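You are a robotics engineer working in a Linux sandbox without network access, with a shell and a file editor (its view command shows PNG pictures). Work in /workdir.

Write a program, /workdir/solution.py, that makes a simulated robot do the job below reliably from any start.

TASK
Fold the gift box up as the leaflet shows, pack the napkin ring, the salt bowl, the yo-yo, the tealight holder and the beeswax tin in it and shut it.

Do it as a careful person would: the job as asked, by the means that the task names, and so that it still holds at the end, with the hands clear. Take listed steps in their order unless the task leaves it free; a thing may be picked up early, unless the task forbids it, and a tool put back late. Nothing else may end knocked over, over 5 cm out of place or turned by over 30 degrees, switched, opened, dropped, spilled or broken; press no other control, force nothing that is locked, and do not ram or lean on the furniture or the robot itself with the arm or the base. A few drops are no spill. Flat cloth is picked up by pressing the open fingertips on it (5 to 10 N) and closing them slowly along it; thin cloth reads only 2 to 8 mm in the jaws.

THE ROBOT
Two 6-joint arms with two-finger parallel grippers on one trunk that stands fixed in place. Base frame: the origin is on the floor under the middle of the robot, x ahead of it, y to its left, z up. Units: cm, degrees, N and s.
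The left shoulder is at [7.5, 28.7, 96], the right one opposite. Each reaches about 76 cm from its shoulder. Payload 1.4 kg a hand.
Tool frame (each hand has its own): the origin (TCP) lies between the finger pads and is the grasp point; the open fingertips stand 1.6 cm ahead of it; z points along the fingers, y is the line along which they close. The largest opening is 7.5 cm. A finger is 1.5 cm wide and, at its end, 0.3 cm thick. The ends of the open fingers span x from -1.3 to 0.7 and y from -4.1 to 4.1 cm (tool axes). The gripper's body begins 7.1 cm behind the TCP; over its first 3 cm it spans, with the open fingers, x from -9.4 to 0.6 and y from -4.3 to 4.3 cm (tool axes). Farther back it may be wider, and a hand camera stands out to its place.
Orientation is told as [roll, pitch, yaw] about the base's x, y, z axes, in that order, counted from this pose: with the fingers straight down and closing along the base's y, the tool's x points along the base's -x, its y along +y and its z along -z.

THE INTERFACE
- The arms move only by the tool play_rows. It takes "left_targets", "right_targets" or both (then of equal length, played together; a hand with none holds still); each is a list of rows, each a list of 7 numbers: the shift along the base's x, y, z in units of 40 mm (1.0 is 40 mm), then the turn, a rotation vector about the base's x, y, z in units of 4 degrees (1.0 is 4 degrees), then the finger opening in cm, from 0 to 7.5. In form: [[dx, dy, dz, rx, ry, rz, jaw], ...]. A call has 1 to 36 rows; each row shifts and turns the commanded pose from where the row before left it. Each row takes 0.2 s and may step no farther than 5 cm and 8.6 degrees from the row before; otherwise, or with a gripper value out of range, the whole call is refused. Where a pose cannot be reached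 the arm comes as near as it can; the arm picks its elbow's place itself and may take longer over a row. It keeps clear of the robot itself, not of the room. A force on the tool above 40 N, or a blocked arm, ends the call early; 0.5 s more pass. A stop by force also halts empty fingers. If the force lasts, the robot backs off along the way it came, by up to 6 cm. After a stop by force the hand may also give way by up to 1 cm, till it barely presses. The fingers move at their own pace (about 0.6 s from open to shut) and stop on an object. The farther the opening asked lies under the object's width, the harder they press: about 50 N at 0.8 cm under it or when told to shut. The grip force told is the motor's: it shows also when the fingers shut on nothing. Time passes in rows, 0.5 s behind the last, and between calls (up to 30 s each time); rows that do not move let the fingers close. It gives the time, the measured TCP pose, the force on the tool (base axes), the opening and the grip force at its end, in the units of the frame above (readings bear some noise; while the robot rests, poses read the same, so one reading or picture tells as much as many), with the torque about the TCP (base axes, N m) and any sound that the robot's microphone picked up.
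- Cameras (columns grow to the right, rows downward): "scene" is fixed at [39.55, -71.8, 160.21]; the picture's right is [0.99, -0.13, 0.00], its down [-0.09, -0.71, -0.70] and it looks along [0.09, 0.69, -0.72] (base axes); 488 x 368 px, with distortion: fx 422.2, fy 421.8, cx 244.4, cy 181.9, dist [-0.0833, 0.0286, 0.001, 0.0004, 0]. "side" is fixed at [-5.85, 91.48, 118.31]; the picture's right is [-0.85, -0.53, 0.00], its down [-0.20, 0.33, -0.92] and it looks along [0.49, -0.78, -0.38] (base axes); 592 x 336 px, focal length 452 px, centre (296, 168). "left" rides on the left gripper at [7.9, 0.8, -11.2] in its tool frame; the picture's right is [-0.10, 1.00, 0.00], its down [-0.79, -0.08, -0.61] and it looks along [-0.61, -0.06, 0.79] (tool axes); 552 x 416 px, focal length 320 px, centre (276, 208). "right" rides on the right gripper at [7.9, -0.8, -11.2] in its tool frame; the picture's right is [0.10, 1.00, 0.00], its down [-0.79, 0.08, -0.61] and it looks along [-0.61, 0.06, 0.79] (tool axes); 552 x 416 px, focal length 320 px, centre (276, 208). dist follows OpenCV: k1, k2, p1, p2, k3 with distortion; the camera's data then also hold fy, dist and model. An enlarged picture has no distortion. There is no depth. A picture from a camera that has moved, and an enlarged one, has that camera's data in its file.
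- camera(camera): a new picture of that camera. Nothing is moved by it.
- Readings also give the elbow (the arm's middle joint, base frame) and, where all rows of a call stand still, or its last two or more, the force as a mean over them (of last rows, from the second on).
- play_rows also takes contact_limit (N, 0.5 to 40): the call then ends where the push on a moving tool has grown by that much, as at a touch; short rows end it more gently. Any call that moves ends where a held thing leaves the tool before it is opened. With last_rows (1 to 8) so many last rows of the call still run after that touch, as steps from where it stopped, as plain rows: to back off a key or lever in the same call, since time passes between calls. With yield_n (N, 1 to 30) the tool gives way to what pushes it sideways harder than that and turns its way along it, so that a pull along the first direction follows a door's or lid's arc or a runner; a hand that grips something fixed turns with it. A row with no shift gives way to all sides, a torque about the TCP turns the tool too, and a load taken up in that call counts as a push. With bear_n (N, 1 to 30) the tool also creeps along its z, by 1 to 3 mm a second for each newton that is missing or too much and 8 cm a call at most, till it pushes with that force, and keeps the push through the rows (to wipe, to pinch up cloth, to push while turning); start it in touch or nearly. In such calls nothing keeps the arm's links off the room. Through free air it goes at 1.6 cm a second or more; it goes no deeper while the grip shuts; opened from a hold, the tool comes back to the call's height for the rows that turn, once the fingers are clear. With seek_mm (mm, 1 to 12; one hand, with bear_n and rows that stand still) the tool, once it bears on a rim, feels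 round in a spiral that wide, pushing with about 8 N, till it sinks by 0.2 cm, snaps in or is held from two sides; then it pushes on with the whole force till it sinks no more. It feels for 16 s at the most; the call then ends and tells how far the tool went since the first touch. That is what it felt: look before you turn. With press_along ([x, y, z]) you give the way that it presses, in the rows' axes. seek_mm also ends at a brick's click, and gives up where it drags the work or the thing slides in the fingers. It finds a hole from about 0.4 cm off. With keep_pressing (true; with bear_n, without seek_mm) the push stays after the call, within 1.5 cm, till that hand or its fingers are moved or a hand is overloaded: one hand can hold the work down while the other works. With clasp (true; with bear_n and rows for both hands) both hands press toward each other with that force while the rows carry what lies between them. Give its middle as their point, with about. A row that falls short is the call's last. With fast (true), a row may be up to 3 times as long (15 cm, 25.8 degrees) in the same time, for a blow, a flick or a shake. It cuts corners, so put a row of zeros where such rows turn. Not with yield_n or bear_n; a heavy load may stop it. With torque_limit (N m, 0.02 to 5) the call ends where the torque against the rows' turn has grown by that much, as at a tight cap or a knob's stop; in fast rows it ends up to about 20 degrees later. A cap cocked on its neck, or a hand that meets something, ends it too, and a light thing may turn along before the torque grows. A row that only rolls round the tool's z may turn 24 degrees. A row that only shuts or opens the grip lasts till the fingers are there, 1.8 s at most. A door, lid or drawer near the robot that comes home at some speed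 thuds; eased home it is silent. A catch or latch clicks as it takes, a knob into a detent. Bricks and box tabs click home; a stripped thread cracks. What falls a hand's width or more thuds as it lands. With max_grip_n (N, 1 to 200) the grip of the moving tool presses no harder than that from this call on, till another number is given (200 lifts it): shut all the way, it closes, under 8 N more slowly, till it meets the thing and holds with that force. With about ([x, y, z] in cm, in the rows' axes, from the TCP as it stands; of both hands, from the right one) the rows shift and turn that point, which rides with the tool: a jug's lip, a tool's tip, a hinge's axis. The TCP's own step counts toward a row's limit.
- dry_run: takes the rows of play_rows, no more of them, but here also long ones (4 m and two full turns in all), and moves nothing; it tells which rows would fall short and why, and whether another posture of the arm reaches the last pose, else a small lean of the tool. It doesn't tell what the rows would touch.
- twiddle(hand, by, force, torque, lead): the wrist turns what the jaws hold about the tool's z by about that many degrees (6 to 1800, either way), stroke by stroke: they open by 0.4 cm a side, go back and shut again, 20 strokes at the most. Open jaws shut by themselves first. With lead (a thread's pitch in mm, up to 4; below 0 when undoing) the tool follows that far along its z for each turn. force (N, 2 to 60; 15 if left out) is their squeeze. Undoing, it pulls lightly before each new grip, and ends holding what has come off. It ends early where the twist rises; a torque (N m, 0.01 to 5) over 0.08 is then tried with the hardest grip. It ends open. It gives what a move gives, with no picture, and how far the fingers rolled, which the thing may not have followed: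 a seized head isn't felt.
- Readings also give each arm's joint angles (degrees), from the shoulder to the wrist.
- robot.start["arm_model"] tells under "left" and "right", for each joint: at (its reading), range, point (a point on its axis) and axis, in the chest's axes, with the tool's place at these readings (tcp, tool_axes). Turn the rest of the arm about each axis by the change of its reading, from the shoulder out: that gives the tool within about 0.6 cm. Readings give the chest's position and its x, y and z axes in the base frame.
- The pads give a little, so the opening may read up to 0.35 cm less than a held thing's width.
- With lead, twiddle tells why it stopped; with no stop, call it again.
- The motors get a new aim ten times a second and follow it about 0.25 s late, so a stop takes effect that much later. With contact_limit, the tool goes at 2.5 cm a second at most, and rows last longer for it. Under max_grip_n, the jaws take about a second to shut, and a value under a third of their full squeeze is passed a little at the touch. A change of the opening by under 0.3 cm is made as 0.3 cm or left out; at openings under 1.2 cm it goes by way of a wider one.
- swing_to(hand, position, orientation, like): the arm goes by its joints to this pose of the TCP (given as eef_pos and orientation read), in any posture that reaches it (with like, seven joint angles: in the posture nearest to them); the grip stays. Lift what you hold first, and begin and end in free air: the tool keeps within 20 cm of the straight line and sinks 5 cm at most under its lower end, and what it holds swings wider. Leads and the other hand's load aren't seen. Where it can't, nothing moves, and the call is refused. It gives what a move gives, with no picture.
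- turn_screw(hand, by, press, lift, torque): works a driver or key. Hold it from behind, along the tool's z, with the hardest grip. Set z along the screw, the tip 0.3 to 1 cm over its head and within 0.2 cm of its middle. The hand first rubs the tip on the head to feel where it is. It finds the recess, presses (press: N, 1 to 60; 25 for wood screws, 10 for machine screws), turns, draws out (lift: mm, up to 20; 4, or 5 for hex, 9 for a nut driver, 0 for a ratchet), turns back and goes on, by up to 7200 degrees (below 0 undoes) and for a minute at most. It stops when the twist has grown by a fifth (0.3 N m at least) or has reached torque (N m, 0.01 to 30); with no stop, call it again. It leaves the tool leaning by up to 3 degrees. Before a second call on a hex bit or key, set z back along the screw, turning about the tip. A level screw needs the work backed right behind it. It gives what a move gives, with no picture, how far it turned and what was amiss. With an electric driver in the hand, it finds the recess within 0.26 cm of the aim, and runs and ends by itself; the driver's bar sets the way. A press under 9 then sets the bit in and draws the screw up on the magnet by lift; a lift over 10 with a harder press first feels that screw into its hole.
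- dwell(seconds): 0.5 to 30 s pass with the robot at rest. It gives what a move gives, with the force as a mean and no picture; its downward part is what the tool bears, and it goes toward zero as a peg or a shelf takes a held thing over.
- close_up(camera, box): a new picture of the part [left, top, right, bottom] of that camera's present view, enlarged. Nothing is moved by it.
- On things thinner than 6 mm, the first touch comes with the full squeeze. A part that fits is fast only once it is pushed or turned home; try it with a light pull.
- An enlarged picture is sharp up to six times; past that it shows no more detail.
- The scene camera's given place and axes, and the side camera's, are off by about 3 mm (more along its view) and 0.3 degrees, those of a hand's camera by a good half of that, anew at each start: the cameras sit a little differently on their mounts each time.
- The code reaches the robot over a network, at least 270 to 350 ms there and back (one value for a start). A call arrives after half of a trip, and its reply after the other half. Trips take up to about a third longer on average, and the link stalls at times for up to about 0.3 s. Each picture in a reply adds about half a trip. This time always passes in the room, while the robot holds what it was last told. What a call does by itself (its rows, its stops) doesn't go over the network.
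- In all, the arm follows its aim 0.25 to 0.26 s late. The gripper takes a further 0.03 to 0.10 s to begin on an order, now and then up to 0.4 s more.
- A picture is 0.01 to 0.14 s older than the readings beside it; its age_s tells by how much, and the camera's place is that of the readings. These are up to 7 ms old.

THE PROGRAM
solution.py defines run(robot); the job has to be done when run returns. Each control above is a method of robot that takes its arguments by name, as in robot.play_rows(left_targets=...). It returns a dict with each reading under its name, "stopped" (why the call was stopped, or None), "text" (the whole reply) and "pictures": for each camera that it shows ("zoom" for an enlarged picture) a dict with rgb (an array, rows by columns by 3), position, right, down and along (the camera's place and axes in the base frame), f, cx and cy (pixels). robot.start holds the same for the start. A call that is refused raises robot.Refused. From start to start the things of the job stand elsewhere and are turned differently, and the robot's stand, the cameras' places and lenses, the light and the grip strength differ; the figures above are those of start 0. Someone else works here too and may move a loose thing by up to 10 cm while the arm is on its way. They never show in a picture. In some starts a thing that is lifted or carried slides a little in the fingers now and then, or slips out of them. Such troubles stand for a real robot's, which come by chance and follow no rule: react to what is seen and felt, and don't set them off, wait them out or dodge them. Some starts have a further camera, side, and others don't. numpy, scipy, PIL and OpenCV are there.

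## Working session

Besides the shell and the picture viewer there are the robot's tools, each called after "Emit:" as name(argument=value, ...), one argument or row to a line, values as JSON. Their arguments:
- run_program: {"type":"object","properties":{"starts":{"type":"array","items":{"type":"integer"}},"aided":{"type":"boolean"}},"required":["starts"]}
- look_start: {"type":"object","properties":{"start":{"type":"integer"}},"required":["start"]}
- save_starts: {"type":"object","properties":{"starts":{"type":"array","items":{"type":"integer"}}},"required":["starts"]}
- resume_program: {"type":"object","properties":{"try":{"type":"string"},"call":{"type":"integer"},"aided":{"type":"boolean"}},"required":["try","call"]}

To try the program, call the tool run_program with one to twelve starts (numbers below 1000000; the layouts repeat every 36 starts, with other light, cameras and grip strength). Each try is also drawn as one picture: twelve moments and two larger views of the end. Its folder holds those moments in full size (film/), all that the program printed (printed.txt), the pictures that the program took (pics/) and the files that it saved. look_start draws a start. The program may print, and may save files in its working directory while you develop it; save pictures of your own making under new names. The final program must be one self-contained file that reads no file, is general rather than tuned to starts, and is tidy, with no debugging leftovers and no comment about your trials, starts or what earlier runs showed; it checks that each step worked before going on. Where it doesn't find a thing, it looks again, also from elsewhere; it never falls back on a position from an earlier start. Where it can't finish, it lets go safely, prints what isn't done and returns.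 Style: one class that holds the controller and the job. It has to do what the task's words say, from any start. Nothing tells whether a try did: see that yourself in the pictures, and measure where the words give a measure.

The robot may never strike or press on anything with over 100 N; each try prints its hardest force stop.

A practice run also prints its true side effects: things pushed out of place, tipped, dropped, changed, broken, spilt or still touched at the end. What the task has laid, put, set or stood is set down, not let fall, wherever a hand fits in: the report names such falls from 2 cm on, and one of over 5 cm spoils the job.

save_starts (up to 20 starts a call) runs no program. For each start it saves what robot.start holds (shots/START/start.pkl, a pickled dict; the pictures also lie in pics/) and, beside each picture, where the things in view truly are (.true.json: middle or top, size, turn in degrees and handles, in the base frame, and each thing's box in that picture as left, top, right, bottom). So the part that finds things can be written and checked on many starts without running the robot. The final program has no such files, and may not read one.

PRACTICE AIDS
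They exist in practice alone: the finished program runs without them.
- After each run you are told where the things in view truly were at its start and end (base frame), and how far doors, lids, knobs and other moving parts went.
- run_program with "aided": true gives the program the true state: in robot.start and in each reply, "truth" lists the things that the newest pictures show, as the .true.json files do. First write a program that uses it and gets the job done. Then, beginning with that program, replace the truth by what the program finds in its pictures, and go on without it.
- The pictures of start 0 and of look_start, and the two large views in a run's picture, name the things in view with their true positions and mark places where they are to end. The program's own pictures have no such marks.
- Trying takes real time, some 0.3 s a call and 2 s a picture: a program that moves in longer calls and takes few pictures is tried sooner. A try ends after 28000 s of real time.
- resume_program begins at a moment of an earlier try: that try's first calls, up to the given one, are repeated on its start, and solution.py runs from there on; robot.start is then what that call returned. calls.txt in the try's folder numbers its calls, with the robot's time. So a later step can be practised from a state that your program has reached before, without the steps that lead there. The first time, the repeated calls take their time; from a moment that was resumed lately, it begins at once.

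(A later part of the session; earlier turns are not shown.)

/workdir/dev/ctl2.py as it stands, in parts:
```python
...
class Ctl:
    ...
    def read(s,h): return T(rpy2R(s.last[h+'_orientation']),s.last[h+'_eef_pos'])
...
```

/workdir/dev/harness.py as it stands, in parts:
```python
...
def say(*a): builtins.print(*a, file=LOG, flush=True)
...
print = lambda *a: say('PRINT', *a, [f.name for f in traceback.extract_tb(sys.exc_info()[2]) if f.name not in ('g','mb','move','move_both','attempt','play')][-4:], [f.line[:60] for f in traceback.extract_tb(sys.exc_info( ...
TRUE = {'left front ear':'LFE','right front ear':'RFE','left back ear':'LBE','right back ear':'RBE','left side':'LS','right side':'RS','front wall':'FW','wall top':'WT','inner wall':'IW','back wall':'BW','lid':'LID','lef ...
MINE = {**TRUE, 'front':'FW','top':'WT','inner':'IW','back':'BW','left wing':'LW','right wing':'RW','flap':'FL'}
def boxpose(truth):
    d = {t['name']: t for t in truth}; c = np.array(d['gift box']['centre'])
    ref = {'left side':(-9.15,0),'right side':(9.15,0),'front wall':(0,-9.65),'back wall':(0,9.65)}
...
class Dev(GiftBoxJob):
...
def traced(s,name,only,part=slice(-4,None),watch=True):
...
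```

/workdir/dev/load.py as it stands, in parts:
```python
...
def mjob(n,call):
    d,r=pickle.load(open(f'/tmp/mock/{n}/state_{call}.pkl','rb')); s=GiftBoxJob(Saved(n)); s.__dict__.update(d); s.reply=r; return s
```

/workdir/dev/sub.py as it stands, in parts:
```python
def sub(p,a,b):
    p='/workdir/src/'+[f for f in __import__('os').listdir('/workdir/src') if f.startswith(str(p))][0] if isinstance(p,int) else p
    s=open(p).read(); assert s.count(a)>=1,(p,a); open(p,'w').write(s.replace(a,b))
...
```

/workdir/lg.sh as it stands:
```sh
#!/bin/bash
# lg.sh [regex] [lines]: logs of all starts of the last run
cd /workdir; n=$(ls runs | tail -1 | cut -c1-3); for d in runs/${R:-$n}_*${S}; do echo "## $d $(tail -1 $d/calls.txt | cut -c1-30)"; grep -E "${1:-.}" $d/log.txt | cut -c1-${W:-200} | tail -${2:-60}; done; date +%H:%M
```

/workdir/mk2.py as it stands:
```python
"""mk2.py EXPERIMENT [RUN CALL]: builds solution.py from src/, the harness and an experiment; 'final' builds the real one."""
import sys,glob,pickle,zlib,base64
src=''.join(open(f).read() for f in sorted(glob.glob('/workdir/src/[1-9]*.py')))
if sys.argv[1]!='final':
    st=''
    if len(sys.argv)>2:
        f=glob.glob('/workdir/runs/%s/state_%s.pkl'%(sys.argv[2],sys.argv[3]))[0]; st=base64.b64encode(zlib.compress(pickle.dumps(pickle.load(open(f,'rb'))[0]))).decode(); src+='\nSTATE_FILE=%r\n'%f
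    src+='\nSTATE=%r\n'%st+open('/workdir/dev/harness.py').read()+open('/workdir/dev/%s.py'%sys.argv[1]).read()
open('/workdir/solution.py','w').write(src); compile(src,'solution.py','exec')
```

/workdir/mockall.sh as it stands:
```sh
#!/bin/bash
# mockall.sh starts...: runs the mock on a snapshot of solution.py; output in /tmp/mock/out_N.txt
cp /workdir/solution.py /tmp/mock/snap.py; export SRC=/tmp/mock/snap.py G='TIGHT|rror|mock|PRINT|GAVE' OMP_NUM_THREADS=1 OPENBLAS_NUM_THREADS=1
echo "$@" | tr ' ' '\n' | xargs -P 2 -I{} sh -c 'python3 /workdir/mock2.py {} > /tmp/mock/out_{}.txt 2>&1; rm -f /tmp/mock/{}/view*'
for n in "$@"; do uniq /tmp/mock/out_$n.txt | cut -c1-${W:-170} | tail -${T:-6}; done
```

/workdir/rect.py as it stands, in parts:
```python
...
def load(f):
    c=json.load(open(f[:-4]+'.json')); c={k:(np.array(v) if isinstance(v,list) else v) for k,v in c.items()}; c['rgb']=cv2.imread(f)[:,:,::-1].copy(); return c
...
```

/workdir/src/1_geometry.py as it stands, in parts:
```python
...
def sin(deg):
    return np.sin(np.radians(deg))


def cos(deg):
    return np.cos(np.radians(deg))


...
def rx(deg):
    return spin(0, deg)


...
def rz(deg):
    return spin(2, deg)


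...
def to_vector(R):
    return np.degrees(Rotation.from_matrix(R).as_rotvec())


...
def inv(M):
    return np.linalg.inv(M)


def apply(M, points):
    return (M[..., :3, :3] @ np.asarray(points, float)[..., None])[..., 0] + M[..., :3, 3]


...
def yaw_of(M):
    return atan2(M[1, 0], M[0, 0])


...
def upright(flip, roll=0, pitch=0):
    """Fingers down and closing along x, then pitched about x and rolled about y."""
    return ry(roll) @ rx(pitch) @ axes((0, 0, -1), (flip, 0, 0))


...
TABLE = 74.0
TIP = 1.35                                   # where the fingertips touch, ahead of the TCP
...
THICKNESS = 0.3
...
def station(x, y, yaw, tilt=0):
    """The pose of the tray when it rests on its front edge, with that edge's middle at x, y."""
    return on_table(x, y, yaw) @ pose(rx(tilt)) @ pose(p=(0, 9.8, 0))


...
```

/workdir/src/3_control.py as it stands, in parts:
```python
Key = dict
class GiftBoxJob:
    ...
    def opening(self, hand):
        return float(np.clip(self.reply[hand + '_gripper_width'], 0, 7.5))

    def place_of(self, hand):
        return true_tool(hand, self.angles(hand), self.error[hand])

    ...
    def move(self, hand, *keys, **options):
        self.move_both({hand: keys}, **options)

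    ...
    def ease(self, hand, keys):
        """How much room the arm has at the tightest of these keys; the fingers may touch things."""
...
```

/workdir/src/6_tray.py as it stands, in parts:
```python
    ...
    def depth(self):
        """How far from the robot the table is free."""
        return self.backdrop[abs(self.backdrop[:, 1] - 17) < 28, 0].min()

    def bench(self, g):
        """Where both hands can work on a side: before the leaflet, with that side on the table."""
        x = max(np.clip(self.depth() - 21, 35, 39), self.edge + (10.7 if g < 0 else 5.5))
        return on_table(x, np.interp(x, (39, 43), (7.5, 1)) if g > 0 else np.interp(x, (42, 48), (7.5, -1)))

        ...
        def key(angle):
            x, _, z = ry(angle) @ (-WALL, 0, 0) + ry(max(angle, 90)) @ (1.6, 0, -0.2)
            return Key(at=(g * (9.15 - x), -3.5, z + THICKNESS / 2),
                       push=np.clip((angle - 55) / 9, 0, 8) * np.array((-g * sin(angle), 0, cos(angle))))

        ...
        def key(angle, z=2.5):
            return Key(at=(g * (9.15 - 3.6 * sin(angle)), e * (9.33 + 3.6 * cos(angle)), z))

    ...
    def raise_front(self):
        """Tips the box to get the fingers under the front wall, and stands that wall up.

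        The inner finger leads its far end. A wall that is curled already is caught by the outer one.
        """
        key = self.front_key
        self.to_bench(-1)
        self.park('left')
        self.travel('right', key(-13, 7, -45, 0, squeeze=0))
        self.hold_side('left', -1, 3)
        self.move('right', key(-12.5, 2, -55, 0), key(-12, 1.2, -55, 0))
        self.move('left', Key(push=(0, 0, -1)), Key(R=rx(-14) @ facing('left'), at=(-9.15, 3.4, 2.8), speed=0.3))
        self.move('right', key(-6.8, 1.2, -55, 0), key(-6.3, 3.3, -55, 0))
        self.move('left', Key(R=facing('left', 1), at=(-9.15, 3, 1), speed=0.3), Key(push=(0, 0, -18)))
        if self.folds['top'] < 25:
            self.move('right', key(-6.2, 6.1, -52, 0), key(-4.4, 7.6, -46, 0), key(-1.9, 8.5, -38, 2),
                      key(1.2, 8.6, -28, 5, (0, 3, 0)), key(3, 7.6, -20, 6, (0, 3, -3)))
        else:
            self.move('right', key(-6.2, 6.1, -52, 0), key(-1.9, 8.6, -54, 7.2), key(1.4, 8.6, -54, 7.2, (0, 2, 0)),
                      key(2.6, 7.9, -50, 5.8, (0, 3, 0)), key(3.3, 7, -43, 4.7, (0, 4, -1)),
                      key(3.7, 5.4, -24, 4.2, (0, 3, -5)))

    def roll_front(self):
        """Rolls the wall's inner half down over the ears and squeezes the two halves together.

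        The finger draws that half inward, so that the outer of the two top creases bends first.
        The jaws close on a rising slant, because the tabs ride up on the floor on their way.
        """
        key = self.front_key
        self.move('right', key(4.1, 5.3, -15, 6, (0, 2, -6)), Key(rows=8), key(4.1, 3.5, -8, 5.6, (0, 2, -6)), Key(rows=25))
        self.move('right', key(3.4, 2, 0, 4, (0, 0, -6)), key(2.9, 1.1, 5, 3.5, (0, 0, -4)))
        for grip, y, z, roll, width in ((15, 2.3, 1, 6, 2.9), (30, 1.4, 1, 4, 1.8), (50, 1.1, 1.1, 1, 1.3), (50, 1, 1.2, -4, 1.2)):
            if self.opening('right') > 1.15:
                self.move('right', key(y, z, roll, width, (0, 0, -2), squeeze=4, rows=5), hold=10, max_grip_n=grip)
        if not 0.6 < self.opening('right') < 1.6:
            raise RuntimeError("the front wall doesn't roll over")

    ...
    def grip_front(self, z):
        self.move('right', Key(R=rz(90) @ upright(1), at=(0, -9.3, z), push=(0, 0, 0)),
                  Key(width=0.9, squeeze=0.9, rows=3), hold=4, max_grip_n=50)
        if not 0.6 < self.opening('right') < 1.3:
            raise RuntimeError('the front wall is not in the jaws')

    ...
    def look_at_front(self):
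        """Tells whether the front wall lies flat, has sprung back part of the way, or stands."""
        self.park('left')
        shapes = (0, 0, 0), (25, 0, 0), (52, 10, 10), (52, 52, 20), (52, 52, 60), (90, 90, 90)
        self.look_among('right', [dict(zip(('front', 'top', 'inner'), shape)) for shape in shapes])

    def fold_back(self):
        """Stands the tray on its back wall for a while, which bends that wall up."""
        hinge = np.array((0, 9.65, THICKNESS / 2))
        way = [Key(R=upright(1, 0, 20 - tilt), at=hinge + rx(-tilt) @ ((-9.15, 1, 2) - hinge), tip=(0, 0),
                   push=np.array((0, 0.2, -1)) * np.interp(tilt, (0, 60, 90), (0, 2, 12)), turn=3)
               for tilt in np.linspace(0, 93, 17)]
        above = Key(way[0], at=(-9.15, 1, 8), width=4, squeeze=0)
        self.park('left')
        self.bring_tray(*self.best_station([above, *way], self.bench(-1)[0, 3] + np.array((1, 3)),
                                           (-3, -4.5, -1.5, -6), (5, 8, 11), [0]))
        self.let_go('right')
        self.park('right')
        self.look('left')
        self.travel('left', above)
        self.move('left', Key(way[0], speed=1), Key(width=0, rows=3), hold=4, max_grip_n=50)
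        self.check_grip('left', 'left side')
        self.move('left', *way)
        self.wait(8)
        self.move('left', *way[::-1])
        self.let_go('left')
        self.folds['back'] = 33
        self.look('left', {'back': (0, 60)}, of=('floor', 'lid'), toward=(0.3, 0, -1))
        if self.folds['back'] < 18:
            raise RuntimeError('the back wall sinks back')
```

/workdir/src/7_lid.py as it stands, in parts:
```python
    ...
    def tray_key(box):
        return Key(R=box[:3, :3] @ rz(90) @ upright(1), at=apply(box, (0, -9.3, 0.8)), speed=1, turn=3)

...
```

```bash
cd /workdir; python3 mk2.py g2; time T=5 ./mockall.sh 34 8 35 10; cat mock2.py | head -80
```

```text
TIGHT left joint 16.7 [ 32.  15. 158.  -5.  71. -52.] body/table/leaflet/arm [ 0.4 -1.4 23.7 12.1] ['hold_side', 'move', 'mb', 'move_both']
TIGHT left joint 20.8 [ 40.  18. 154.  -7.  73. -45.] body/table/leaflet/arm [ 0.5 -1.7 23.8 23.2] ['hold_side', 'move', 'mb', 'move_both']
mock 34 calls 574 time 1677
TIGHT left joint 17.0 [ 31.  15. 158.  -5.  71. -53.] body/table/leaflet/arm [ 0.6 -1.4 23.4 12.2] ['hold_side', 'move', 'mb', 'move_both']
TIGHT left joint 20.9 [ 39.  18. 154.  -6.  73. -45.] body/table/leaflet/arm [ 0.7 -1.7 23.5 23.3] ['hold_side', 'move', 'mb', 'move_both']
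mock 8 calls 570 time 1671
PRINT Trouble in folding the back wall: the right hand can't reach ['fold_back', 'bring_tray', 'target'] ["self.move('right', Key(push=(0, 0, -1)), *[self.tray_key(sta"]
GAVE UP folding the back wall
mock 35 calls 417 time 1167
mock 10 calls 593 time 1702
"""Kinematic stand-in with flat-shaded pictures: mock2.py START"""
import sys,os,json,glob,pickle,time
D='/tmp/mock/'+sys.argv[1]; os.makedirs(D,exist_ok=True); os.chdir(D); os.system('rm -f *.pkl')
exec(compile(open(os.environ.get('SRC','/workdir/solution.py')).read(),'/workdir/solution.py','exec'))
JOB=[]; _init=GiftBoxJob.__init__
def init(s,r): JOB[:]=[s]; _init(s,r)
GiftBoxJob.__init__=init
_stroke=GiftBoxJob.stroke
def stroke(s,g,*a,**k):
    _stroke(s,g,*a,**k); s.folds[FLANK[g]+' side']+=20; s.box=s.box@pose(p=(-g*0.7,0,0))
GiftBoxJob.stroke=stroke
class Mock:
    class Refused(Exception): pass
    def __init__(s,n):
        s.start=pickle.load(open(f'/workdir/shots/{n}/start.pkl','rb')); d={t['name']:t for f in glob.glob(f'/workdir/shots/{n}/pics/*.true.json') for t in json.load(open(f))['things']}
        s.start['truth']=list(d.values()); s.box=boxpose(s.start['truth']); s.gifts={k:on_table(*d[k]['centre'][:2],d[k]['yaw']) for k in GIFTS}
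        if 'STATE_FILE' in globals(): s.start.update(pickle.load(open(STATE_FILE,'rb'))[1])
        s.st=dict(s.start,text='',stopped=None); s.n=0; s.moved=False; s.edge=json.load(open('/workdir/dev/edges.json'))[n%36]; s.foot=float(os.environ.get('FOOT',max(54,s.box[0,3]+22,s.edge+37,*[M[0,3]+8 for M in s.gifts.values() if M[1,3]>-5])))
    def out(s): s.n+=1; s.st['time_s']+=0.9; return dict(s.st)
    def get(s,h): return pose(Rotation.from_euler('xyz',s.st[h+'_orientation'],degrees=True).as_matrix()@FINGERS_DOWN,s.st[h+'_eef_pos'])
    def swing_to(s,hand,position,orientation,like=None): s.st[hand+'_eef_pos']=position; s.st[hand+'_orientation']=orientation; return s.out()
    def play_rows(s,**k):
        s.moved=True
        for h in HANDS:
            Ms=[]
            for r in k.get(h+'_targets',[]):
                r=np.array(r); assert norm(r[:3])<=1.25 and norm(r[3:6])<=2.15 and 0<=r[6]<=7.5,r
                M=s.get(h); s.st[h+'_eef_pos']=(M[:3,3]+r[:3]*4).tolist(); s.st[h+'_orientation']=Rotation.from_matrix(from_vector(r[3:6]*4)@M[:3,:3]@FINGERS_DOWN).as_euler('xyz',degrees=True).tolist()
                s.st[h+'_gripper_width']=max(.2,JOB[0].aim[h]['width']); s.st['heard']='click'; Ms.append(s.get(h)); s.st['time_s']+=0.2
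            if Ms:
                q,m=joints(h,np.array(Ms)); g=JOB[0].clearance(h,q,s.st[h+'_gripper_width'],JOB[0].backdrop).min(0)
                if m.min()<-1 or (g<(1,-12,0.8,1.5)).any(): say('TIGHT',h,'joint %.1f'%m.min(),q[m.argmin()].round(),'body/table/leaflet/arm',g.round(1),[f.name for f in traceback.extract_stack()[3:-4]][-4:])
        return s.out()
    def camera(s,camera):
        if camera not in HANDS or not s.moved and 'STATE_FILE' not in globals(): return s.out()
        j=JOB[0]; p=dict(s.start['pictures'][camera]); v=dict(rgb=p['rgb'],f=p['f'],centre=np.array((p['cx'],p['cy']))-.5,pose=true_camera(camera,joints(camera,s.get(camera))[0],j.error[camera] if j.bare is not None else USUAL_ERROR+ERROR_SPREAD*np.cos(np.arange(22)*2.1)))
        box,gifts=(j.box,j.gifts) if j.bare is not None else (s.box,s.gifts); tan=np.array(j.colours[camera][1] if camera in j.colours else (170,135,90.))
        im=np.zeros_like(p['rgb']); im[:]=j.colours[camera][0] if camera in j.colours else (70,65,62); im[draw(v,[apply(inv(v['pose']),[(x,y,74) for x in (s.foot,s.foot+20) for y in (y0,y0+5)]) for y0 in range(0,45,5) if apply(inv(v['pose']),(s.foot,y0,74))[2]>22])>0]=220
        u,w=np.meshgrid(np.arange(552),np.arange(416)); ray=np.stack([(u-v['centre'][0])/v['f'],(w-v['centre'][1])/v['f'],u*0+1],-1)@v['pose'][:3,:3].T; im[v['pose'][0,3]+ray[...,0]*(74-v['pose'][2,3])/np.minimum(ray[...,2],-.01)<s.edge]=(72,70,60)
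        im[draw_box(v,box@panel_poses(j.folds))>0]=tan
        for n,M in gifts.items(): t=GIFTS[n]['looks']; im[draw(v,[apply(inv(v['pose'])@M,GIFTS[n]['hull'])])>0]=np.minimum(255,np.array(j.colours[camera][0] if camera in j.colours else (70,65,62))*np.exp(np.array([t[0],0,-t[1]])+t[2]+.1+3*(n in j.packed)))
        p['rgb']=im; return {**s.out(),'pictures':{camera:p}}
    def __getattr__(s,a): return lambda **k: s.out()
for n in sys.argv[1:]:
    m=Mock(int(n)); run(m); say('mock',n,'calls',m.n,'time',round(m.st['time_s']))
os.system('cut -c1-200 log.txt | grep -E "%s" | tail -%s'%(os.environ.get('G','.'),os.environ.get('N',25)))
real	1m47.920s
user	3m11.776s
sys	0m2.580s
```

```bash
cd /workdir; cat dev/load.py; tail -12 /tmp/mock/35/log.txt | cut -c1-200; ls /tmp/mock/35
```

```text
import pickle,json,glob,time,sys
exec(''.join(open(f).read() for f in sorted(glob.glob('/workdir/src/[1-8]*.py'))))
np.set_printoptions(precision=2,suppress=True,linewidth=200)
class Saved:
    Refused=KeyError
    def __init__(s,n): s.start=pickle.load(open(f'/workdir/shots/{n%36}/start.pkl','rb'))
    def camera(s,camera): return s.start
def truth(n): return {t['name']:t for f in glob.glob(f'/workdir/shots/{n%36}/pics/*.true.json') for t in json.load(open(f))['things']}
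def show(ims,cols):
    ims=[np.clip(i,0,255).astype(np.uint8) for i in ims]; ims+=[ims[0]*0]*(-len(ims)%cols)
    cv2.imwrite('/workdir/pics/m.png',np.vstack([np.hstack(ims[i:i+cols]) for i in range(0,len(ims),cols)])[...,::-1])
NAMES=('napkin ring','salt bowl','yo-yo','tealight holder','beeswax tin')

_h=open('/workdir/dev/harness.py').read(); exec(_h[_h.index('TRUE ='):_h.index('class Spy')])
def loadview(f):
    v=pickle.load(open(f,'rb')); raw=cv2.imdecode(v['raw'],1); v['raw']=raw; v['rgb']=cv2.GaussianBlur(raw.astype(np.float32),(0,0),0.7)
    v['clear']=np.unpackbits(v['clear'])[:raw.shape[0]*raw.shape[1]].reshape(raw.shape[:2]).astype(np.float32)
    if 'tan' in v:
        w=np.array((1,0,-v['table'][0]/v['table'][2]),np.float32); v['card']=np.clip(2.5*(v['rgb']@w)/(v['tan']@w)-0.4,0,1)
    return v
def views(run,*ns): return [loadview(f) for f in sorted(glob.glob(f'/workdir/runs/{run}/view_*.pkl')) if not ns or int(f[-7:-4]) in ns]
def job(run,call,n=0):
    d,r=pickle.load(open(glob.glob(f'/workdir/runs/{run}/state_{call}.pkl')[0],'rb')); s=GiftBoxJob(Saved(n)); s.__dict__.update(d); s.reply=r; return s
def mjob(n,call):
    d,r=pickle.load(open(f'/tmp/mock/{n}/state_{call}.pkl','rb')); s=GiftBoxJob(Saved(n)); s.__dict__.update(d); s.reply=r; return s
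PRINT Trouble in folding the back wall: the right hand can't reach ['fold_back', 'bring_tray', 'target'] ["self.move('right', Key(push=(0, 0, -1)), *[self.tray_key(sta"]
 look 393 l 1.00 (46.4,0.5,15) err-0.0,-17.3,22.8 
 look 397 r 1.00 (46.4,0.5,15) err-0.0,-17.3,22.8 
fold_back -0w3.2F1 -0w3.9F0 -0w4.0F0
PRINT Trouble in folding the back wall: the right hand can't reach ['fold_back', 'bring_tray', 'target'] ["self.move('right', Key(push=(0, 0, -1)), *[self.tray_key(sta"]
 look 405 l 1.00 (46.4,0.5,15) err-0.0,-17.3,22.8 
 look 409 r 1.00 (46.5,0.5,15) err-0.0,-17.3,22.8 
fold_back -0w3.2F1 -0w3.9F0 -0w4.0F0
PRINT Trouble in folding the back wall: the right hand can't reach ['fold_back', 'bring_tray', 'target'] ["self.move('right', Key(push=(0, 0, -1)), *[self.tray_key(sta"]
 look 417 l 1.00 (46.4,0.5,15) err-0.0,-17.3,22.8 
GAVE UP folding the back wall
mock 35 calls 417 time 1167
log.txt
state_128.pkl
state_184.pkl
state_247.pkl
state_266.pkl
state_285.pkl
state_299.pkl
state_313.pkl
state_333.pkl
state_346.pkl
state_382.pkl
state_80.pkl
```

```bash
cd /workdir; cat > /tmp/t1.py <<'E'
exec(open('/workdir/dev/load.py').read())
s=mjob(35,382); print(s.box[:2,3],yaw_of(s.box),s.edge,s.depth(),s.bench(-1)[:2,3])
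hinge = np.array((0, 9.65, THICKNESS / 2))
way = [Key(R=upright(1, 0, 20 - tilt), at=hinge + rx(-tilt) @ ((-9.15, 1, 2) - hinge), tip=(0, 0), push=np.array((0, 0.2, -1)) * np.interp(tilt, (0, 60, 90), (0, 2, 12)), turn=3) for tilt in np.linspace(0, 93, 17)]
above = Key(way[0], at=(-9.15, 1, 8), width=4, squeeze=0)
for x in (46,48,50):
  for yaw in (0,5,11,17,25):
    o=[]
    for y in (-3,-6,-9,-12,-15):
        s.frame=s.box=station(x,y,yaw); o.append('%5.1f/%5.1f'%(s.ease('left',[above,*way]),s.ease('right',[s.tray_key(np.eye(4))])))
    print(x,yaw,*o)
E
python3 /tmp/t1.py; grep -n -B3 -A8 'front wall call' /tmp/mock/35/log.txt | cut -c1-200
```

```text
[48.03 -1.16] -0.0851936777465483 37.5 74.5 [48.2 -1. ]
46 0   0.7/  4.3   2.6/  7.3   0.9/  7.5  -5.1/  7.5 -10.0/  7.5
46 5   2.6/  3.9   2.2/  7.1  -0.3/  7.5  -6.9/  7.5 -11.7/  7.5
46 11   2.6/  3.5   1.2/  7.0  -4.1/  7.5  -8.9/  7.5 -13.8/  7.5
46 17   2.1/  3.2  -0.0/  6.8  -6.2/  7.5 -10.9/  7.5 -15.8/  7.5
46 25  -2.1/  3.0  -3.7/  6.8  -8.8/  7.5 -13.6/  7.5 -18.5/  7.5
48 0   1.0/ -3.0   2.2/  3.6  -1.6/  6.6  -7.3/  7.5 -12.1/  7.5
48 5   2.6/ -3.3   1.2/  3.2  -4.3/  6.4  -9.0/  7.5 -13.8/  7.5
48 11   2.2/ -3.6  -0.1/  2.9  -6.4/  6.3 -11.1/  7.5 -15.9/  7.5
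48 17   1.2/ -3.8  -3.3/  2.6  -8.4/  6.2 -13.1/  7.5 -18.0/  7.5
48 25  -1.3/ -3.9  -6.6/  2.6 -11.1/  6.2 -15.8/  7.5 -20.6/  7.5
50 0   1.3/ -6.5   1.0/ -3.7  -5.0/  1.9  -9.6/  5.2 -14.3/  7.2
50 5   2.2/ -6.8  -0.3/ -3.9  -6.7/  1.4 -11.3/  5.0 -16.0/  7.1
50 11   1.1/ -7.0  -4.3/ -4.1  -8.8/  1.0 -13.4/  4.9 -18.1/  7.0
50 17  -0.3/ -7.2  -6.3/ -4.2 -10.8/  0.8 -15.4/  4.9 -20.2/  7.0
50 25  -4.7/ -7.3  -9.1/ -4.2 -13.5/  1.0 -18.1/  5.0 -22.8/  7.2
52-roll_front -0/-0/0w2.9F0 -0/-0/0w1.8F0 -0/-0/0w1.3F0 -0/-0/0w1.2F0
53-sink_tabs 14 -0/-0/0w1.3F0 -0/-0/0w0.9F0 -0/-0/0w0.9F0 -0/-0/0w0.9F0
54- look 382 r 64!RFE 0.65!RFE 0.74 0.89 0.89 1.00 1.00 (48.0,-1.2,-0) err1.8,-18.8,7.7 
55:== folding the front wall call 382 t 1049 cpu 31
56- look 385 r 1.00 (48.0,-1.2,-0) err1.8,-18.8,7.7 
57-fold_back -0w7.5F0 -0w4.0F0
58-PRINT Trouble in folding the back wall: the right hand can't reach ['fold_back', 'bring_tray', 'target'] ["self.move('right', Key(push=(0, 0, -1)), *[self.tray_key(sta"]
59- look 393 l 1.00 (46.4,0.5,15) err-0.0,-17.3,22.8 
60- look 397 r 1.00 (46.4,0.5,15) err-0.0,-17.3,22.8 
61-fold_back -0w3.2F1 -0w3.9F0 -0w4.0F0
62-PRINT Trouble in folding the back wall: the right hand can't reach ['fold_back', 'bring_tray', 'target'] ["self.move('right', Key(push=(0, 0, -1)), *[self.tray_key(sta"]
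63- look 405 l 1.00 (46.4,0.5,15) err-0.0,-17.3,22.8 
```

```bash
cd /workdir; cat dev/sub.py; python3 - <<'E'
exec(open('/workdir/dev/sub.py').read())
sub(6,"""self.bench(-1)[0, 3] + np.array((1, 3)),""","""min(self.bench(-1)[0, 3], 44) + np.array((1, 3)),""")
E
python3 mk2.py g2; T=3 ./mockall.sh 35; for n in 6 8 0; do echo "## $n"; grep -A22 'back ear call' runs/104_start$n/log.txt | tail -24 | cut -c1-230; done
```

```text
def sub(p,a,b):
    p='/workdir/src/'+[f for f in __import__('os').listdir('/workdir/src') if f.startswith(str(p))][0] if isinstance(p,int) else p
    s=open(p).read(); assert s.count(a)>=1,(p,a); open(p,'w').write(s.replace(a,b))
def redef(n,name,text):
    """replaces a method or function"""
    import re,glob
    p=glob.glob(f'/workdir/src/{n}_*.py')[0]; s=open(p).read()
    m=re.search(r'^( *)def %s\(.*?(?=^\1(?:def |@|# ---|[A-Za-z])|^[A-Za-z#]|\Z)'%name,s,re.S|re.M) if False else None
    L=s.split('\n'); i=next(k for k,l in enumerate(L) if l.lstrip().startswith(f'def {name}(')); ind=len(L[i])-len(L[i].lstrip()); j=i+1
    while j<len(L) and (not L[j].strip() or len(L[j])-len(L[j].lstrip())>ind): j+=1
    while not L[j-1].strip(): j-=1
    open(p,'w').write('\n'.join(L[:i]+(text.strip('\n').split('\n') if text else [])+L[j+(not text):]))
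mock 35 calls 601 time 1724
## 6
fold_ear -1 1 152/84w0.0F2 89/84w0.0F2
== folding the left back ear call 389 t 1221 cpu 34
 look 394 r t tab 0.66!FW!WT!IW 0.72!FW!WT 0.80 1.00 (39.1,7.9,0) err0.3,0.1,-0.2 
raise_front 2/1/0w0.0F2 28/8/7w0.2F17 91/41/14w6.0F5
   > 408 stopped in row 6 (right hand): the held thing left the tool; the commanded pose is now the measured one
roll_front 69/46/11w5.6F2 76/53/15w3.5F4 75/48/14w3.0F3 91/7/2w0.3F9
PRINT Trouble in folding the front wall: the front wall doesn't roll over ['fold_front', 'roll_front'] []
 look 416 l 0.72 0.72 (39.1,7.9,0) err-0.2,-1.8,-0.9 
 look 419 l 0.66!WT 0.76!WT 0.66!WT 0.76!WT (39.7,9.7,1) err0.5,-0.0,-0.0 WT=48/26
 look 423 r 9!IW 0.83!IW 0.88 0.73 0.75 0.86!FW 0.88 (39.6,9.8,1) err0.3,0.1,-0.1 
raise_front 50/26/9w0.0F1 50/26/9w0.2F20 82/58/16w6.0F3
roll_front 89/89/36w5.6F2 89/96/41w4.1F8 89/96/41w4.1F1 90/70/110w0.9F6
sink_tabs 14 89/71/103w1.5F3 90/70/110w0.8F5 90/70/110w0.9F3 90/71/109w0.9F3
sink_tabs 17 90/70/106w1.3F3 90/70/110w0.8F1 90/70/110w0.9F3 90/71/109w0.9F4
sink_tabs 19 89/71/102w1.4F2 90/70/110w0.8F5 90/70/110w0.9F1 90/71/109w0.9F6
sink_tabs 17 89/71/103w1.4F0 90/70/110w0.8F6 90/70/110w0.9F4 90/71/109w0.9F4
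 look 464 r W 0.45!FW!FL 0.66 0.98 0.99 0.74!BW 0.99 (39.0,9.7,2) err0.3,-0.0,-0.2 
PRINT Trouble in folding the front wall: the front wall's tabs have not clicked home ['fold_front'] []
 look 468 l 0.93 (39.3,9.6,2) err0.6,-0.2,0.2 
 look 472 r W 0.70!IW 0.76!IW 0.83 0.90 0.75!FW 0.90 (38.9,9.8,2) err0.2,0.1,-0.1 
raise_front 52/52/62w0.0F1 52/52/62w0.2F19 80/54/68w4.4F5
roll_front 68/35/75w4.7F2 66/26/84w4.6F2 62/25/86w4.6F2 55/27/86w4.6F2
PRINT Trouble in folding the front wall: the front wall doesn't roll over ['fold_front', 'roll_front'] []
 look 494 l 0.83!LS 0.92 (39.2,10.0,3) err0.9,-0.2,0.5 LS=80/84
## 8
fold_ear -1 1 153/84w0.0F1 90/84w0.0F1
== folding the left back ear call 602 t 1648 cpu 63
 look 606 r 80!IW 0.66!FW!WT!IW 0.70!FW!WT 0.83 1.00 (35.2,8.1,-0) err-0.2,-0.4,-0.4 
raise_front 1/-0/-0w0.0F2 25/8/7w0.2F18 91/41/13w6.0F5
roll_front 91/98/20w5.6F4 91/98/51w3.3F7 90/96/60w2.9F4 90/72/109w0.9F2
sink_tabs 14 90/70/108w1.3F1 90/69/111w0.8F2 90/69/111w0.8F1 90/69/111w0.8F4
sink_tabs 17 90/70/107w1.4F1 90/70/110w0.8F1 90/70/110w0.8F2 90/70/110w0.9F7
sink_tabs 19 90/70/107w1.3F3 90/70/110w0.9F1 90/70/110w0.9F3 90/70/110w0.9F5
sink_tabs 17 90/70/107w1.3F1 90/70/110w0.9F1 90/70/110w0.9F4 90/70/110w0.9F6
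 look 647 r !FL!RW 0.57!FL 0.69!FL 0.66!FL 1.00 1.00 (35.0,8.2,0) err-0.0,-0.5,-0.2 
PRINT Trouble in folding the front wall: the front wall's tabs have not clicked home ['fold_front'] []
 look 651 l 1.00 (34.9,8.0,0) err-0.2,-0.7,-0.2 
 look 655 r IW 0.70!FW!WT!IW 0.70!FW!WT!IW 0.99 0.99 (35.0,8.3,0) err-0.0,-0.4,-0.1 
sink_tabs 14 90/70/105w1.3F3 90/66/107w0.7F12 90/65/109w0.7F17 90/64/112w0.7F17
   > 664 stopped in row 25 (right hand): the force on the tool passed its limit at 40 N (the readings are from after the stop); the command
sink_tabs 17 90/64/66w1.3F16 90/71/97w0.7F11 90/71/99w0.7F17
PRINT Trouble in folding the front wall: stopped in row 25 (right hand): the force on the tool passed its limit at 40 N (the readings are from after the stop) ['fold_front', 'sink_tabs'] ["self.move('right', Key(push=(0, 0, -1.4 *
   > resync right
 look 670 l 0.77!FW!WT 0.95 (34.8,8.7,0) err-0.1,-1.0,-0.4 FW=59/53 WT=91/53
 look 674 r 0.79!IW 0.75 0.90 1.00 1.00 0.84 1.00 (34.5,9.4,0) err-0.4,-0.2,-1.0 
raise_front 52/52/61w0.0F2 52/52/61w0.2F18 85/50/66w4.4F5
roll_front 64/38/83w4.8F3 61/32/89w4.7F3 58/30/91w4.7F2 54/30/91w4.7F2
PRINT Trouble in folding the front wall: the front wall doesn't roll over ['fold_front', 'roll_front'] []
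 look 696 l 0.83!LS 0.92 (34.8,9.5,1) err0.3,-0.8,0.4 LS=82/84
## 0
fold_ear -1 1 154/84w0.0F1 90/84w0.0F1
== folding the left back ear call 325 t 1040 cpu 29
 look 330 r 82!IW 0.68!FW!WT!IW 0.69!FW!WT 0.84 1.00 (39.8,7.5,0) err0.7,0.2,0.4 
raise_front 2/0/0w0.0F2 26/8/7w0.2F17 91/40/14w6.0F7
roll_front 73/54/11w5.6F1 74/59/13w3.7F5 74/52/13w3.1F4 91/6/3w0.3F8
PRINT Trouble in folding the front wall: the front wall doesn't roll over ['fold_front', 'roll_front'] []
 look 350 l 0.75 0.74 (39.8,7.5,0) err0.5,-2.1,0.2 
 look 353 l 0.70!LW 0.69!LW (40.3,7.9,0) err1.0,-1.7,-0.0 
 look 357 r IW 0.78!IW!right tab 0.95 0.99 0.78 0.99 (40.1,9.5,1) err0.8,-0.1,1.1 
 look 365 l 0.64 0.65 (39.0,7.5,0) err0.8,-0.3,0.3 LS=83/82
 look 368 l 0.61 0.61!LBE (39.0,7.5,0) err0.8,-0.3,0.3 LS=83/82
 look 371 l 0.64 0.64!LBE (39.1,4.1,-0) err1.0,-3.7,0.2 LS=84/82
slide_box 84/82w7.0F1
 look 378 l 0.73 0.74 (39.0,7.5,0) err1.0,-3.7,0.7 LS=84/82
 look 381 l 0.66!LBE!LW 0.66!LBE!LW (38.9,8.1,-1) err0.9,-3.1,-0.0 LS=85/82
slide_box 82/82w0.2F1
raise_front 52/25/9w0.0F1 52/25/9w0.0F1 52/25/9w0.0F0
roll_front 89/97/62w1.7F7 89/95/65w1.5F7 89/84/82w1.3F8 89/74/98w1.1F10
sink_tabs 14 89/77/93w1.4F4 89/72/101w1.1F3 89/72/102w1.2F7 89/71/103w1.2F5
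sink_tabs 17 89/71/103w1.4F4 90/70/108w1.0F6 90/70/108w1.0F5 90/70/110w1.0F7
   > 410 heard: click, click
sink_tabs 19 89/70/104w1.5F3 90/70/110w0.9F6 90/70/110w0.9F4 90/80/100w0.9F4
 look 421 r !FL!RW 0.57!FL 0.66!FL 0.64!FL 1.00 1.00 (39.1,9.4,-2) err0.9,0.0,0.6 
== folding the front wall call 421 t 1364 cpu 45
```

```bash
cd /workdir; python3 - <<'E'
exec(open('/workdir/dev/sub.py').read())
sub(6,"key(3, 7.6, -20, 6, (0, 3, -3))","key(2.6, 7.2, -20, 6, (0, 3, -3))")
sub(6,"key(4.1, 5.3, -15, 6, (0, 2, -6)), Key(rows=8), key(4.1, 3.5, -8, 5.6, (0, 2, -6))","key(3.6, 5.3, -15, 6, (0, 2, -6)), Key(rows=8), key(3.6, 3.5, -8, 5.6, (0, 2, -6))")
E
cat > dev/g3.py <<'E'
def tab(s,tag,h='right'):
    a=s.robot.ang; f,t,i=a['FW'],a['WT'],a['IW']
    y=4.92*sin(f-90)+0.67*sin(f+t-90)-5*sin(f+t+i-270); z=.15+4.92*cos(f-90)+0.67*cos(f+t-90)-5*cos(f+t+i-270)
    Fi=inv(s.frame); M=s.place_of(h)
    say(tag,'%.1f/%.1f/%.1f tab y%.2f z%.2f'%(f,t,i,y,z),'tip',apply(Fi@M,(0,0,TIP)).round(2),'dR',(Fi[:3,:3]@to_vector(M[:3,:3]@s.aim[h]['pose'][:3,:3].T)).round(),'w%.2f g%.0f'%(s.opening(h),s.reply[h+'_gripper_force']),'F',(Fi[:3,:3]@s.reply[h+'_contact_force']).round())
def experiment(robot):
    s=Dev(robot); fw=lambda *a:['FW','WT','IW']
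    traced(s,'raise_front',fw,slice(-3,None)); traced(s,'roll_front',fw,slice(None))
    s.look_at_front(); s.heard.clear(); s.raise_front(); s.folds.update(front=52, top=52, inner=60); s.roll_front(); tab(s,'rolled')
    s.move('right', Key(tip=(0, 0), push=(0, 0, 0), width=1.3, squeeze=0, rows=4)); tab(s,'open')
    s.grip_front(2.6); tab(s,'grip')
    s.move('right', Key(push=(0, 0, -5), rows=4), max_grip_n=14); tab(s,'g14')
    for p in (10,15,20):
        s.move('right', Key(push=(0,0,-p),rows=3),hold=2,max_grip_n=14); tab(s,'p%d'%p)
    s.move('right',Key(at=(0, -9.3, 0.8), speed=0.1),max_grip_n=14); tab(s,'down')
    s.move('right', Key(tip=(0, 0), push=(0, 0, 0), width=1.3, squeeze=0, rows=4)); tab(s,'open')
    s.grip_front(2.6); tab(s,'grip')
    for g in (20,12,8,6,4,3,2,1):
        s.move('right', Key(push=(0,0,-5),rows=8),max_grip_n=g); tab(s,'g%d'%g)
E
python3 mk2.py g3 104_start8 602; T=30 ./mockall.sh 8; tail -5 /tmp/mock/8/log.txt
```

```text
TIGHT left joint 19.3 [ 41.  15. 156.  -5.  74. -47.] body/table/leaflet/arm [ 0.1 -1.1 25.7 23.3] ['hold_side', 'move', 'mb', 'move_both']
Error KeyError('IW') [('tab', 2062)]
mock 8 calls 20 time 1722
TIGHT left joint 19.3 [ 41.  15. 156.  -5.  74. -47.] body/table/leaflet/arm [ 0.1 -1.1 25.7 23.3] ['hold_side', 'move', 'mb', 'move_both']
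raise_front 0/-0/?w0.2F1 0/-0/?w0.2F0 0/-0/?w6.0F1
roll_front 0/-0/?w5.6F1 0/-0/?w3.5F1 0/-0/?w2.9F1 0/-0/?w1.8F1 0/-0/?w1.3F1 0/-0/?w1.2F1
Error KeyError('IW') [('tab', 2062)]
mock 8 calls 20 time 1722
```

Emit:
resume_program(
  try="104_start8",
  call=602,
  aided=true,
)

```text
start 8: the program ran to its end; ended at 1760 s after 35 calls; force stops 0; side effects: gift box front is still touched; gift box inner is still touched; gift box left side is still touched; picture: runs/106_start8/film.png
truly, at the start (base frame, cm): gift box middle [32.2, 19.5, 74.1], turned -23.0 degrees; napkin ring middle [24.9, -5.5, 75.2], turned 85.0 degrees; gift box inside top [32.2, 19.7, 74.3], turned -23.0 degrees; salt bowl middle [46.3, -17.5, 75.2], turned 118.0 degrees; yo-yo middle [22.2, -25.1, 75.2], turned 98.0 degrees; tealight holder middle [30.7, -21.7, 75.2], turned 23.0 degrees; beeswax tin middle [40.8, -6.9, 75.0], turned 109.0 degrees; gift box front wall middle [27.4, 8.4, 74.1], turned to -0.0 degrees (shut 90.0, open 0.0); gift box wall top middle [26.3, 5.8, 74.1], turned to -0.0 degrees (shut 90.0, open 0.0); gift box right front ear middle [38.0, 3.7, 74.1], turned to -0.0 degrees (shut 90.0, open 0.0); gift box inner wall middle [25.2, 3.3, 74.1], turned to 0.0 degrees (shut 90.0, open 0.0); gift box right side middle [42.9, 15.0, 74.1], turned to 0.0 degrees (shut 90.0, open 0.0); gift box left front ear middle [16.7, 12.9, 74.1], turned to -0.0 degrees (shut 90.0, open 0.0); gift box left side middle [21.5, 24.1, 74.1], turned to 0.0 degrees (shut 90.0, open 0.0); gift box back wall middle [36.9, 30.7, 74.1], turned to -0.0 degrees (shut 90.0, open 0.0); gift box right back ear middle [47.6, 26.1, 74.1], turned to 0.0 degrees (shut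 90.0, open 0.0)
truly, at the end (base frame, cm): gift box middle [35.0, 8.7, 74.2], turned 0.0 degrees; napkin ring middle [20.3, -14.4, 76.2], turned 162.0 degrees; gift box inside top [35.0, 8.9, 74.4], turned 0.0 degrees; salt bowl middle [46.3, -17.5, 75.2], turned 118.0 degrees; yo-yo middle [60.1, -16.6, 75.2], turned -22.0 degrees; tealight holder middle [52.9, -11.2, 75.2], turned 31.0 degrees; beeswax tin middle [53.0, -22.4, 75.0], turned 79.0 degrees; gift box front wall middle [35.0, -1.0, 76.7], turned to 90.3 degrees (shut 90.0, open 0.0); gift box inner wall middle [35.0, -0.3, 77.0], turned to 115.0 degrees (shut 90.0, open 0.0); gift box wall top middle [35.0, -0.6, 79.3], turned to 64.8 degrees (shut 90.0, open 0.0); gift box left side middle [25.9, 8.7, 76.6], turned to 91.8 degrees (shut 90.0, open 0.0); gift box right front ear middle [41.3, -0.6, 76.8], turned to 89.8 degrees (shut 90.0, open 0.0); gift box left back ear middle [28.6, 18.0, 76.5], turned to 89.4 degrees (shut 90.0, open 0.0); gift box left front ear middle [28.8, -0.7, 76.5], turned to 89.8 degrees (shut 90.0, open 0.0); gift box back wall middle [34.9, 20.8, 74.2], turned to 0.1 degrees (shut 90.0, open 0.0); gift box right side middle [44.2, 8.7, 76.8], turned to 88.1 degrees (shut 90.0, open 0.0)
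truly, parts that move: gift box front wall turns from 90 (shut) to 0 (open) degrees: -0 at the start, -0 to 90.7 on the way, 90.3 at the end; gift box wall top turns from 90 (shut) to 0 (open) degrees: -0 at the start, -0 to 78.2 on the way, 64.8 at the end; gift box right front ear turns from 90 (shut) to 0 (open) degrees: -0 at the start, -5.3 to 155.1 on the way, 89.8 at the end; gift box inner wall turns from 90 (shut) to 0 (open) degrees: 0 at the start, 0 to 116 on the way, 115 at the end; gift box right side turns from 90 (shut) to 0 (open) degrees: 0 at the start, 0 to 137 on the way, 88.1 at the end; gift box left front ear turns from 90 (shut) to 0 (open) degrees: -0 at the start, -12.8 to 149.2 on the way, 89.8 at the end; gift box left side turns from 90 (shut) to 0 (open) degrees: 0 at the start, 0 to 140.7 on the way, 91.8 at the end; gift box back wall turns from 90 (shut) to 0 (open) degrees: -0 at the start, -0.2 to 8.4 on the way, 0.1 at the end
```

```bash
cd /workdir; ./lg.sh
```

```text
## runs/106_start8 637 1759.9 s play_rows
 look 606 r  0.78!IW 0.70!FW!WT 0.70!FW!WT 0.79 1.00 (35.2,8.1,-0) err-0.2,-0.4,-0.4 
raise_front 2/0/0w0.0F2 26/8/7w0.2F18 91/42/13w6.0F6
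roll_front 89/72/50w5.6F4 88/78/72w3.5F3 90/68/112w1.2F1 90/64/116w0.9F2
rolled 90.5/64.3/115.5 tab y0.62 z0.36 tip [ 0.19 -9.18  1.1 ] dR [0. 0. 0.] w0.92 g26 F [1. 1. 2.]
open 89.9/65.6/111.1 tab y0.90 z0.36 tip [ 0.22 -9.18  1.01] dR [ 0. -0.  0.] w1.28 g2 F [ 1.  0. -1.]
grip 90.3/63.9/115.9 tab y0.62 z0.36 tip [ 0.1  -9.35  1.27] dR [-0. -0.  0.] w0.84 g38 F [ 0.  2. -4.]
g14 90.3/63.8/115.9 tab y0.63 z0.36 tip [ 0.19 -9.39  1.19] dR [-0. -1.  0.] w0.84 g38 F [1. 2. 0.]
p10 90.3/63.8/116.0 tab y0.62 z0.36 tip [ 0.21 -9.39  1.06] dR [-0. -1.  0.] w0.84 g38 F [-0.  1.  3.]
p15 90.3/63.8/116.0 tab y0.62 z0.36 tip [ 0.25 -9.41  0.94] dR [-0. -1.  0.] w0.84 g38 F [ 2.  2. 10.]
p20 90.3/63.8/116.0 tab y0.62 z0.36 tip [ 0.24 -9.44  0.89] dR [-1. -1.  0.] w0.84 g38 F [ 1.  1. 15.]
down 90.3/63.8/116.0 tab y0.62 z0.36 tip [ 0.24 -9.42  0.83] dR [-1. -1.  0.] w0.84 g38 F [ 0.  0. 22.]
open 89.8/64.1/110.8 tab y1.05 z0.39 tip [ 0.19 -9.17  0.75] dR [ 1. -0. -0.] w1.32 g2 F [-2. -0.  0.]
grip 90.3/64.9/114.9 tab y0.63 z0.35 tip [ 0.13 -9.37  1.22] dR [-0.  0.  0.] w0.84 g40 F [-1.  0. -7.]
g20 90.3/64.8/115.0 tab y0.62 z0.35 tip [ 0.15 -9.44  1.15] dR [-0. -0.  0.] w0.84 g39 F [ 1. -1. -0.]
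g12 90.3/64.8/115.0 tab y0.62 z0.35 tip [ 0.15 -9.44  1.14] dR [-0. -0.  0.] w0.84 g39 F [-1.  0. -0.]
g8 90.3/64.8/115.0 tab y0.62 z0.35 tip [ 0.14 -9.45  1.14] dR [-0. -0.  0.] w0.84 g39 F [-0.  0.  0.]
g6 90.3/64.8/115.0 tab y0.62 z0.35 tip [ 0.12 -9.45  1.13] dR [-0. -0.  0.] w0.84 g40 F [-1.  0.  0.]
g4 90.3/64.8/115.0 tab y0.62 z0.35 tip [ 0.11 -9.46  1.12] dR [-0. -0.  0.] w0.84 g39 F [-1.  1. -2.]
g3 90.3/64.8/115.0 tab y0.62 z0.35 tip [ 0.11 -9.46  1.11] dR [-0. -0.  0.] w0.84 g40 F [ 0.  0. -1.]
g2 90.3/64.8/115.0 tab y0.62 z0.35 tip [ 0.1  -9.47  1.11] dR [-0. -0.  0.] w0.84 g39 F [-0.  0. -0.]
g1 90.3/64.8/115.0 tab y0.62 z0.35 tip [ 0.1  -9.47  1.1 ] dR [-0. -0.  0.] w0.84 g40 F [-1.  0. -0.]
05:31
```

```bash
cd /workdir; python3 - <<'E'
s=open('dev/g3.py').read(); s=s[:s.index("    s.move('right', Key(tip=(0, 0)")]
s+='''    for jaw,pull in ((0.7,0),(0.6,0),(0.6,6),(0.5,8)):
        s.move('right', Key(tip=(0, 0), push=(0, 0, 0), width=1.4, squeeze=0, rows=4),Key(R=rz(90) @ upright(1), at=(0, -9.3, 2.8), push=(0, 0, 6),rows=6),Key(rows=4)); tab(s,'up')
        s.grip_front(2.8); tab(s,'grip')
        s.move('right', Key(squeeze=0.9-jaw, rows=5)); tab(s,'jaw%.1f'%jaw)
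        for p in (10,16,22,28,34):
            s.move('right', Key(push=(0,-pull,-p),rows=3),hold=3); tab(s,'p%d'%p)
            if s.place_of('right')[2,3]-TIP-TABLE<0.7: break
        if s.heard.count('click')>=2: break
'''
open('dev/g3.py','w').write(s)
E
python3 mk2.py g3 104_start8 602
```

```text
(no output)
```

Emit:
resume_program(
  try="104_start8",
  call=602,
  aided=true,
)

```text
start 8: the program ran to its end; ended at 1780 s after 42 calls; force stops 0; side effects: gift box front is still touched; gift box inner is still touched; gift box left side is still touched; picture: runs/107_start8/film.png
truly, at the start (base frame, cm): gift box middle [32.2, 19.5, 74.1], turned -23.0 degrees; napkin ring middle [24.9, -5.5, 75.2], turned 85.0 degrees; gift box inside top [32.2, 19.7, 74.3], turned -23.0 degrees; salt bowl middle [46.3, -17.5, 75.2], turned 118.0 degrees; yo-yo middle [22.2, -25.1, 75.2], turned 98.0 degrees; tealight holder middle [30.7, -21.7, 75.2], turned 23.0 degrees; beeswax tin middle [40.8, -6.9, 75.0], turned 109.0 degrees; gift box front wall middle [27.4, 8.4, 74.1], turned to -0.0 degrees (shut 90.0, open 0.0); gift box wall top middle [26.3, 5.8, 74.1], turned to -0.0 degrees (shut 90.0, open 0.0); gift box right front ear middle [38.0, 3.7, 74.1], turned to -0.0 degrees (shut 90.0, open 0.0); gift box inner wall middle [25.2, 3.3, 74.1], turned to 0.0 degrees (shut 90.0, open 0.0); gift box right side middle [42.9, 15.0, 74.1], turned to 0.0 degrees (shut 90.0, open 0.0); gift box left front ear middle [16.7, 12.9, 74.1], turned to -0.0 degrees (shut 90.0, open 0.0); gift box left side middle [21.5, 24.1, 74.1], turned to 0.0 degrees (shut 90.0, open 0.0); gift box back wall middle [36.9, 30.7, 74.1], turned to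 -0.0 degrees (shut 90.0, open 0.0); gift box right back ear middle [47.6, 26.1, 74.1], turned to 0.0 degrees (shut 90.0, open 0.0)
truly, at the end (base frame, cm): gift box middle [35.1, 8.7, 74.1], turned 0.0 degrees; napkin ring middle [20.3, -14.4, 76.2], turned 162.0 degrees; gift box inside top [35.1, 8.9, 74.3], turned 0.0 degrees; salt bowl middle [46.3, -17.5, 75.2], turned 118.0 degrees; yo-yo middle [60.1, -16.6, 75.2], turned -22.0 degrees; tealight holder middle [52.9, -11.2, 75.2], turned 31.0 degrees; beeswax tin middle [53.0, -22.4, 75.0], turned 79.0 degrees; gift box wall top middle [35.1, -0.6, 79.1], turned to 81.4 degrees (shut 90.0, open 0.0); gift box inner wall middle [35.1, -0.3, 76.7], turned to 99.1 degrees (shut 90.0, open 0.0); gift box front wall middle [35.1, -0.9, 76.6], turned to 89.6 degrees (shut 90.0, open 0.0); gift box left side middle [26.0, 8.7, 76.6], turned to 91.6 degrees (shut 90.0, open 0.0); gift box right front ear middle [41.4, -0.6, 76.7], turned to 89.6 degrees (shut 90.0, open 0.0); gift box left back ear middle [28.7, 18.1, 76.5], turned to 89.4 degrees (shut 90.0, open 0.0); gift box left front ear middle [29.0, -0.6, 76.5], turned to 89.6 degrees (shut 90.0, open 0.0); gift box back wall middle [35.0, 20.9, 74.1], turned to 0.0 degrees (shut 90.0, open 0.0); gift box right side middle [44.3, 8.8, 76.6], turned to 88.8 degrees (shut 90.0, open 0.0)
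truly, parts that move: gift box front wall turns from 90 (shut) to 0 (open) degrees: -0 at the start, -0 to 90.7 on the way, 89.6 at the end; gift box wall top turns from 90 (shut) to 0 (open) degrees: -0 at the start, -0 to 98.4 on the way, 81.4 at the end; gift box right front ear turns from 90 (shut) to 0 (open) degrees: -0 at the start, -0 to 96.3 on the way, 89.6 at the end; gift box inner wall turns from 90 (shut) to 0 (open) degrees: 0 at the start, 0 to 109.7 on the way, 99.1 at the end; gift box right side turns from 90 (shut) to 0 (open) degrees: 0 at the start, 0 to 90.5 on the way, 88.8 at the end; gift box left front ear turns from 90 (shut) to 0 (open) degrees: -0 at the start, -0 to 93.1 on the way, 89.6 at the end; gift box left side turns from 90 (shut) to 0 (open) degrees: 0 at the start, 0 to 92 on the way, 91.6 at the end; gift box back wall turns from 90 (shut) to 0 (open) degrees: -0 at the start, -0 to 8.5 on the way, 0 at the end
```

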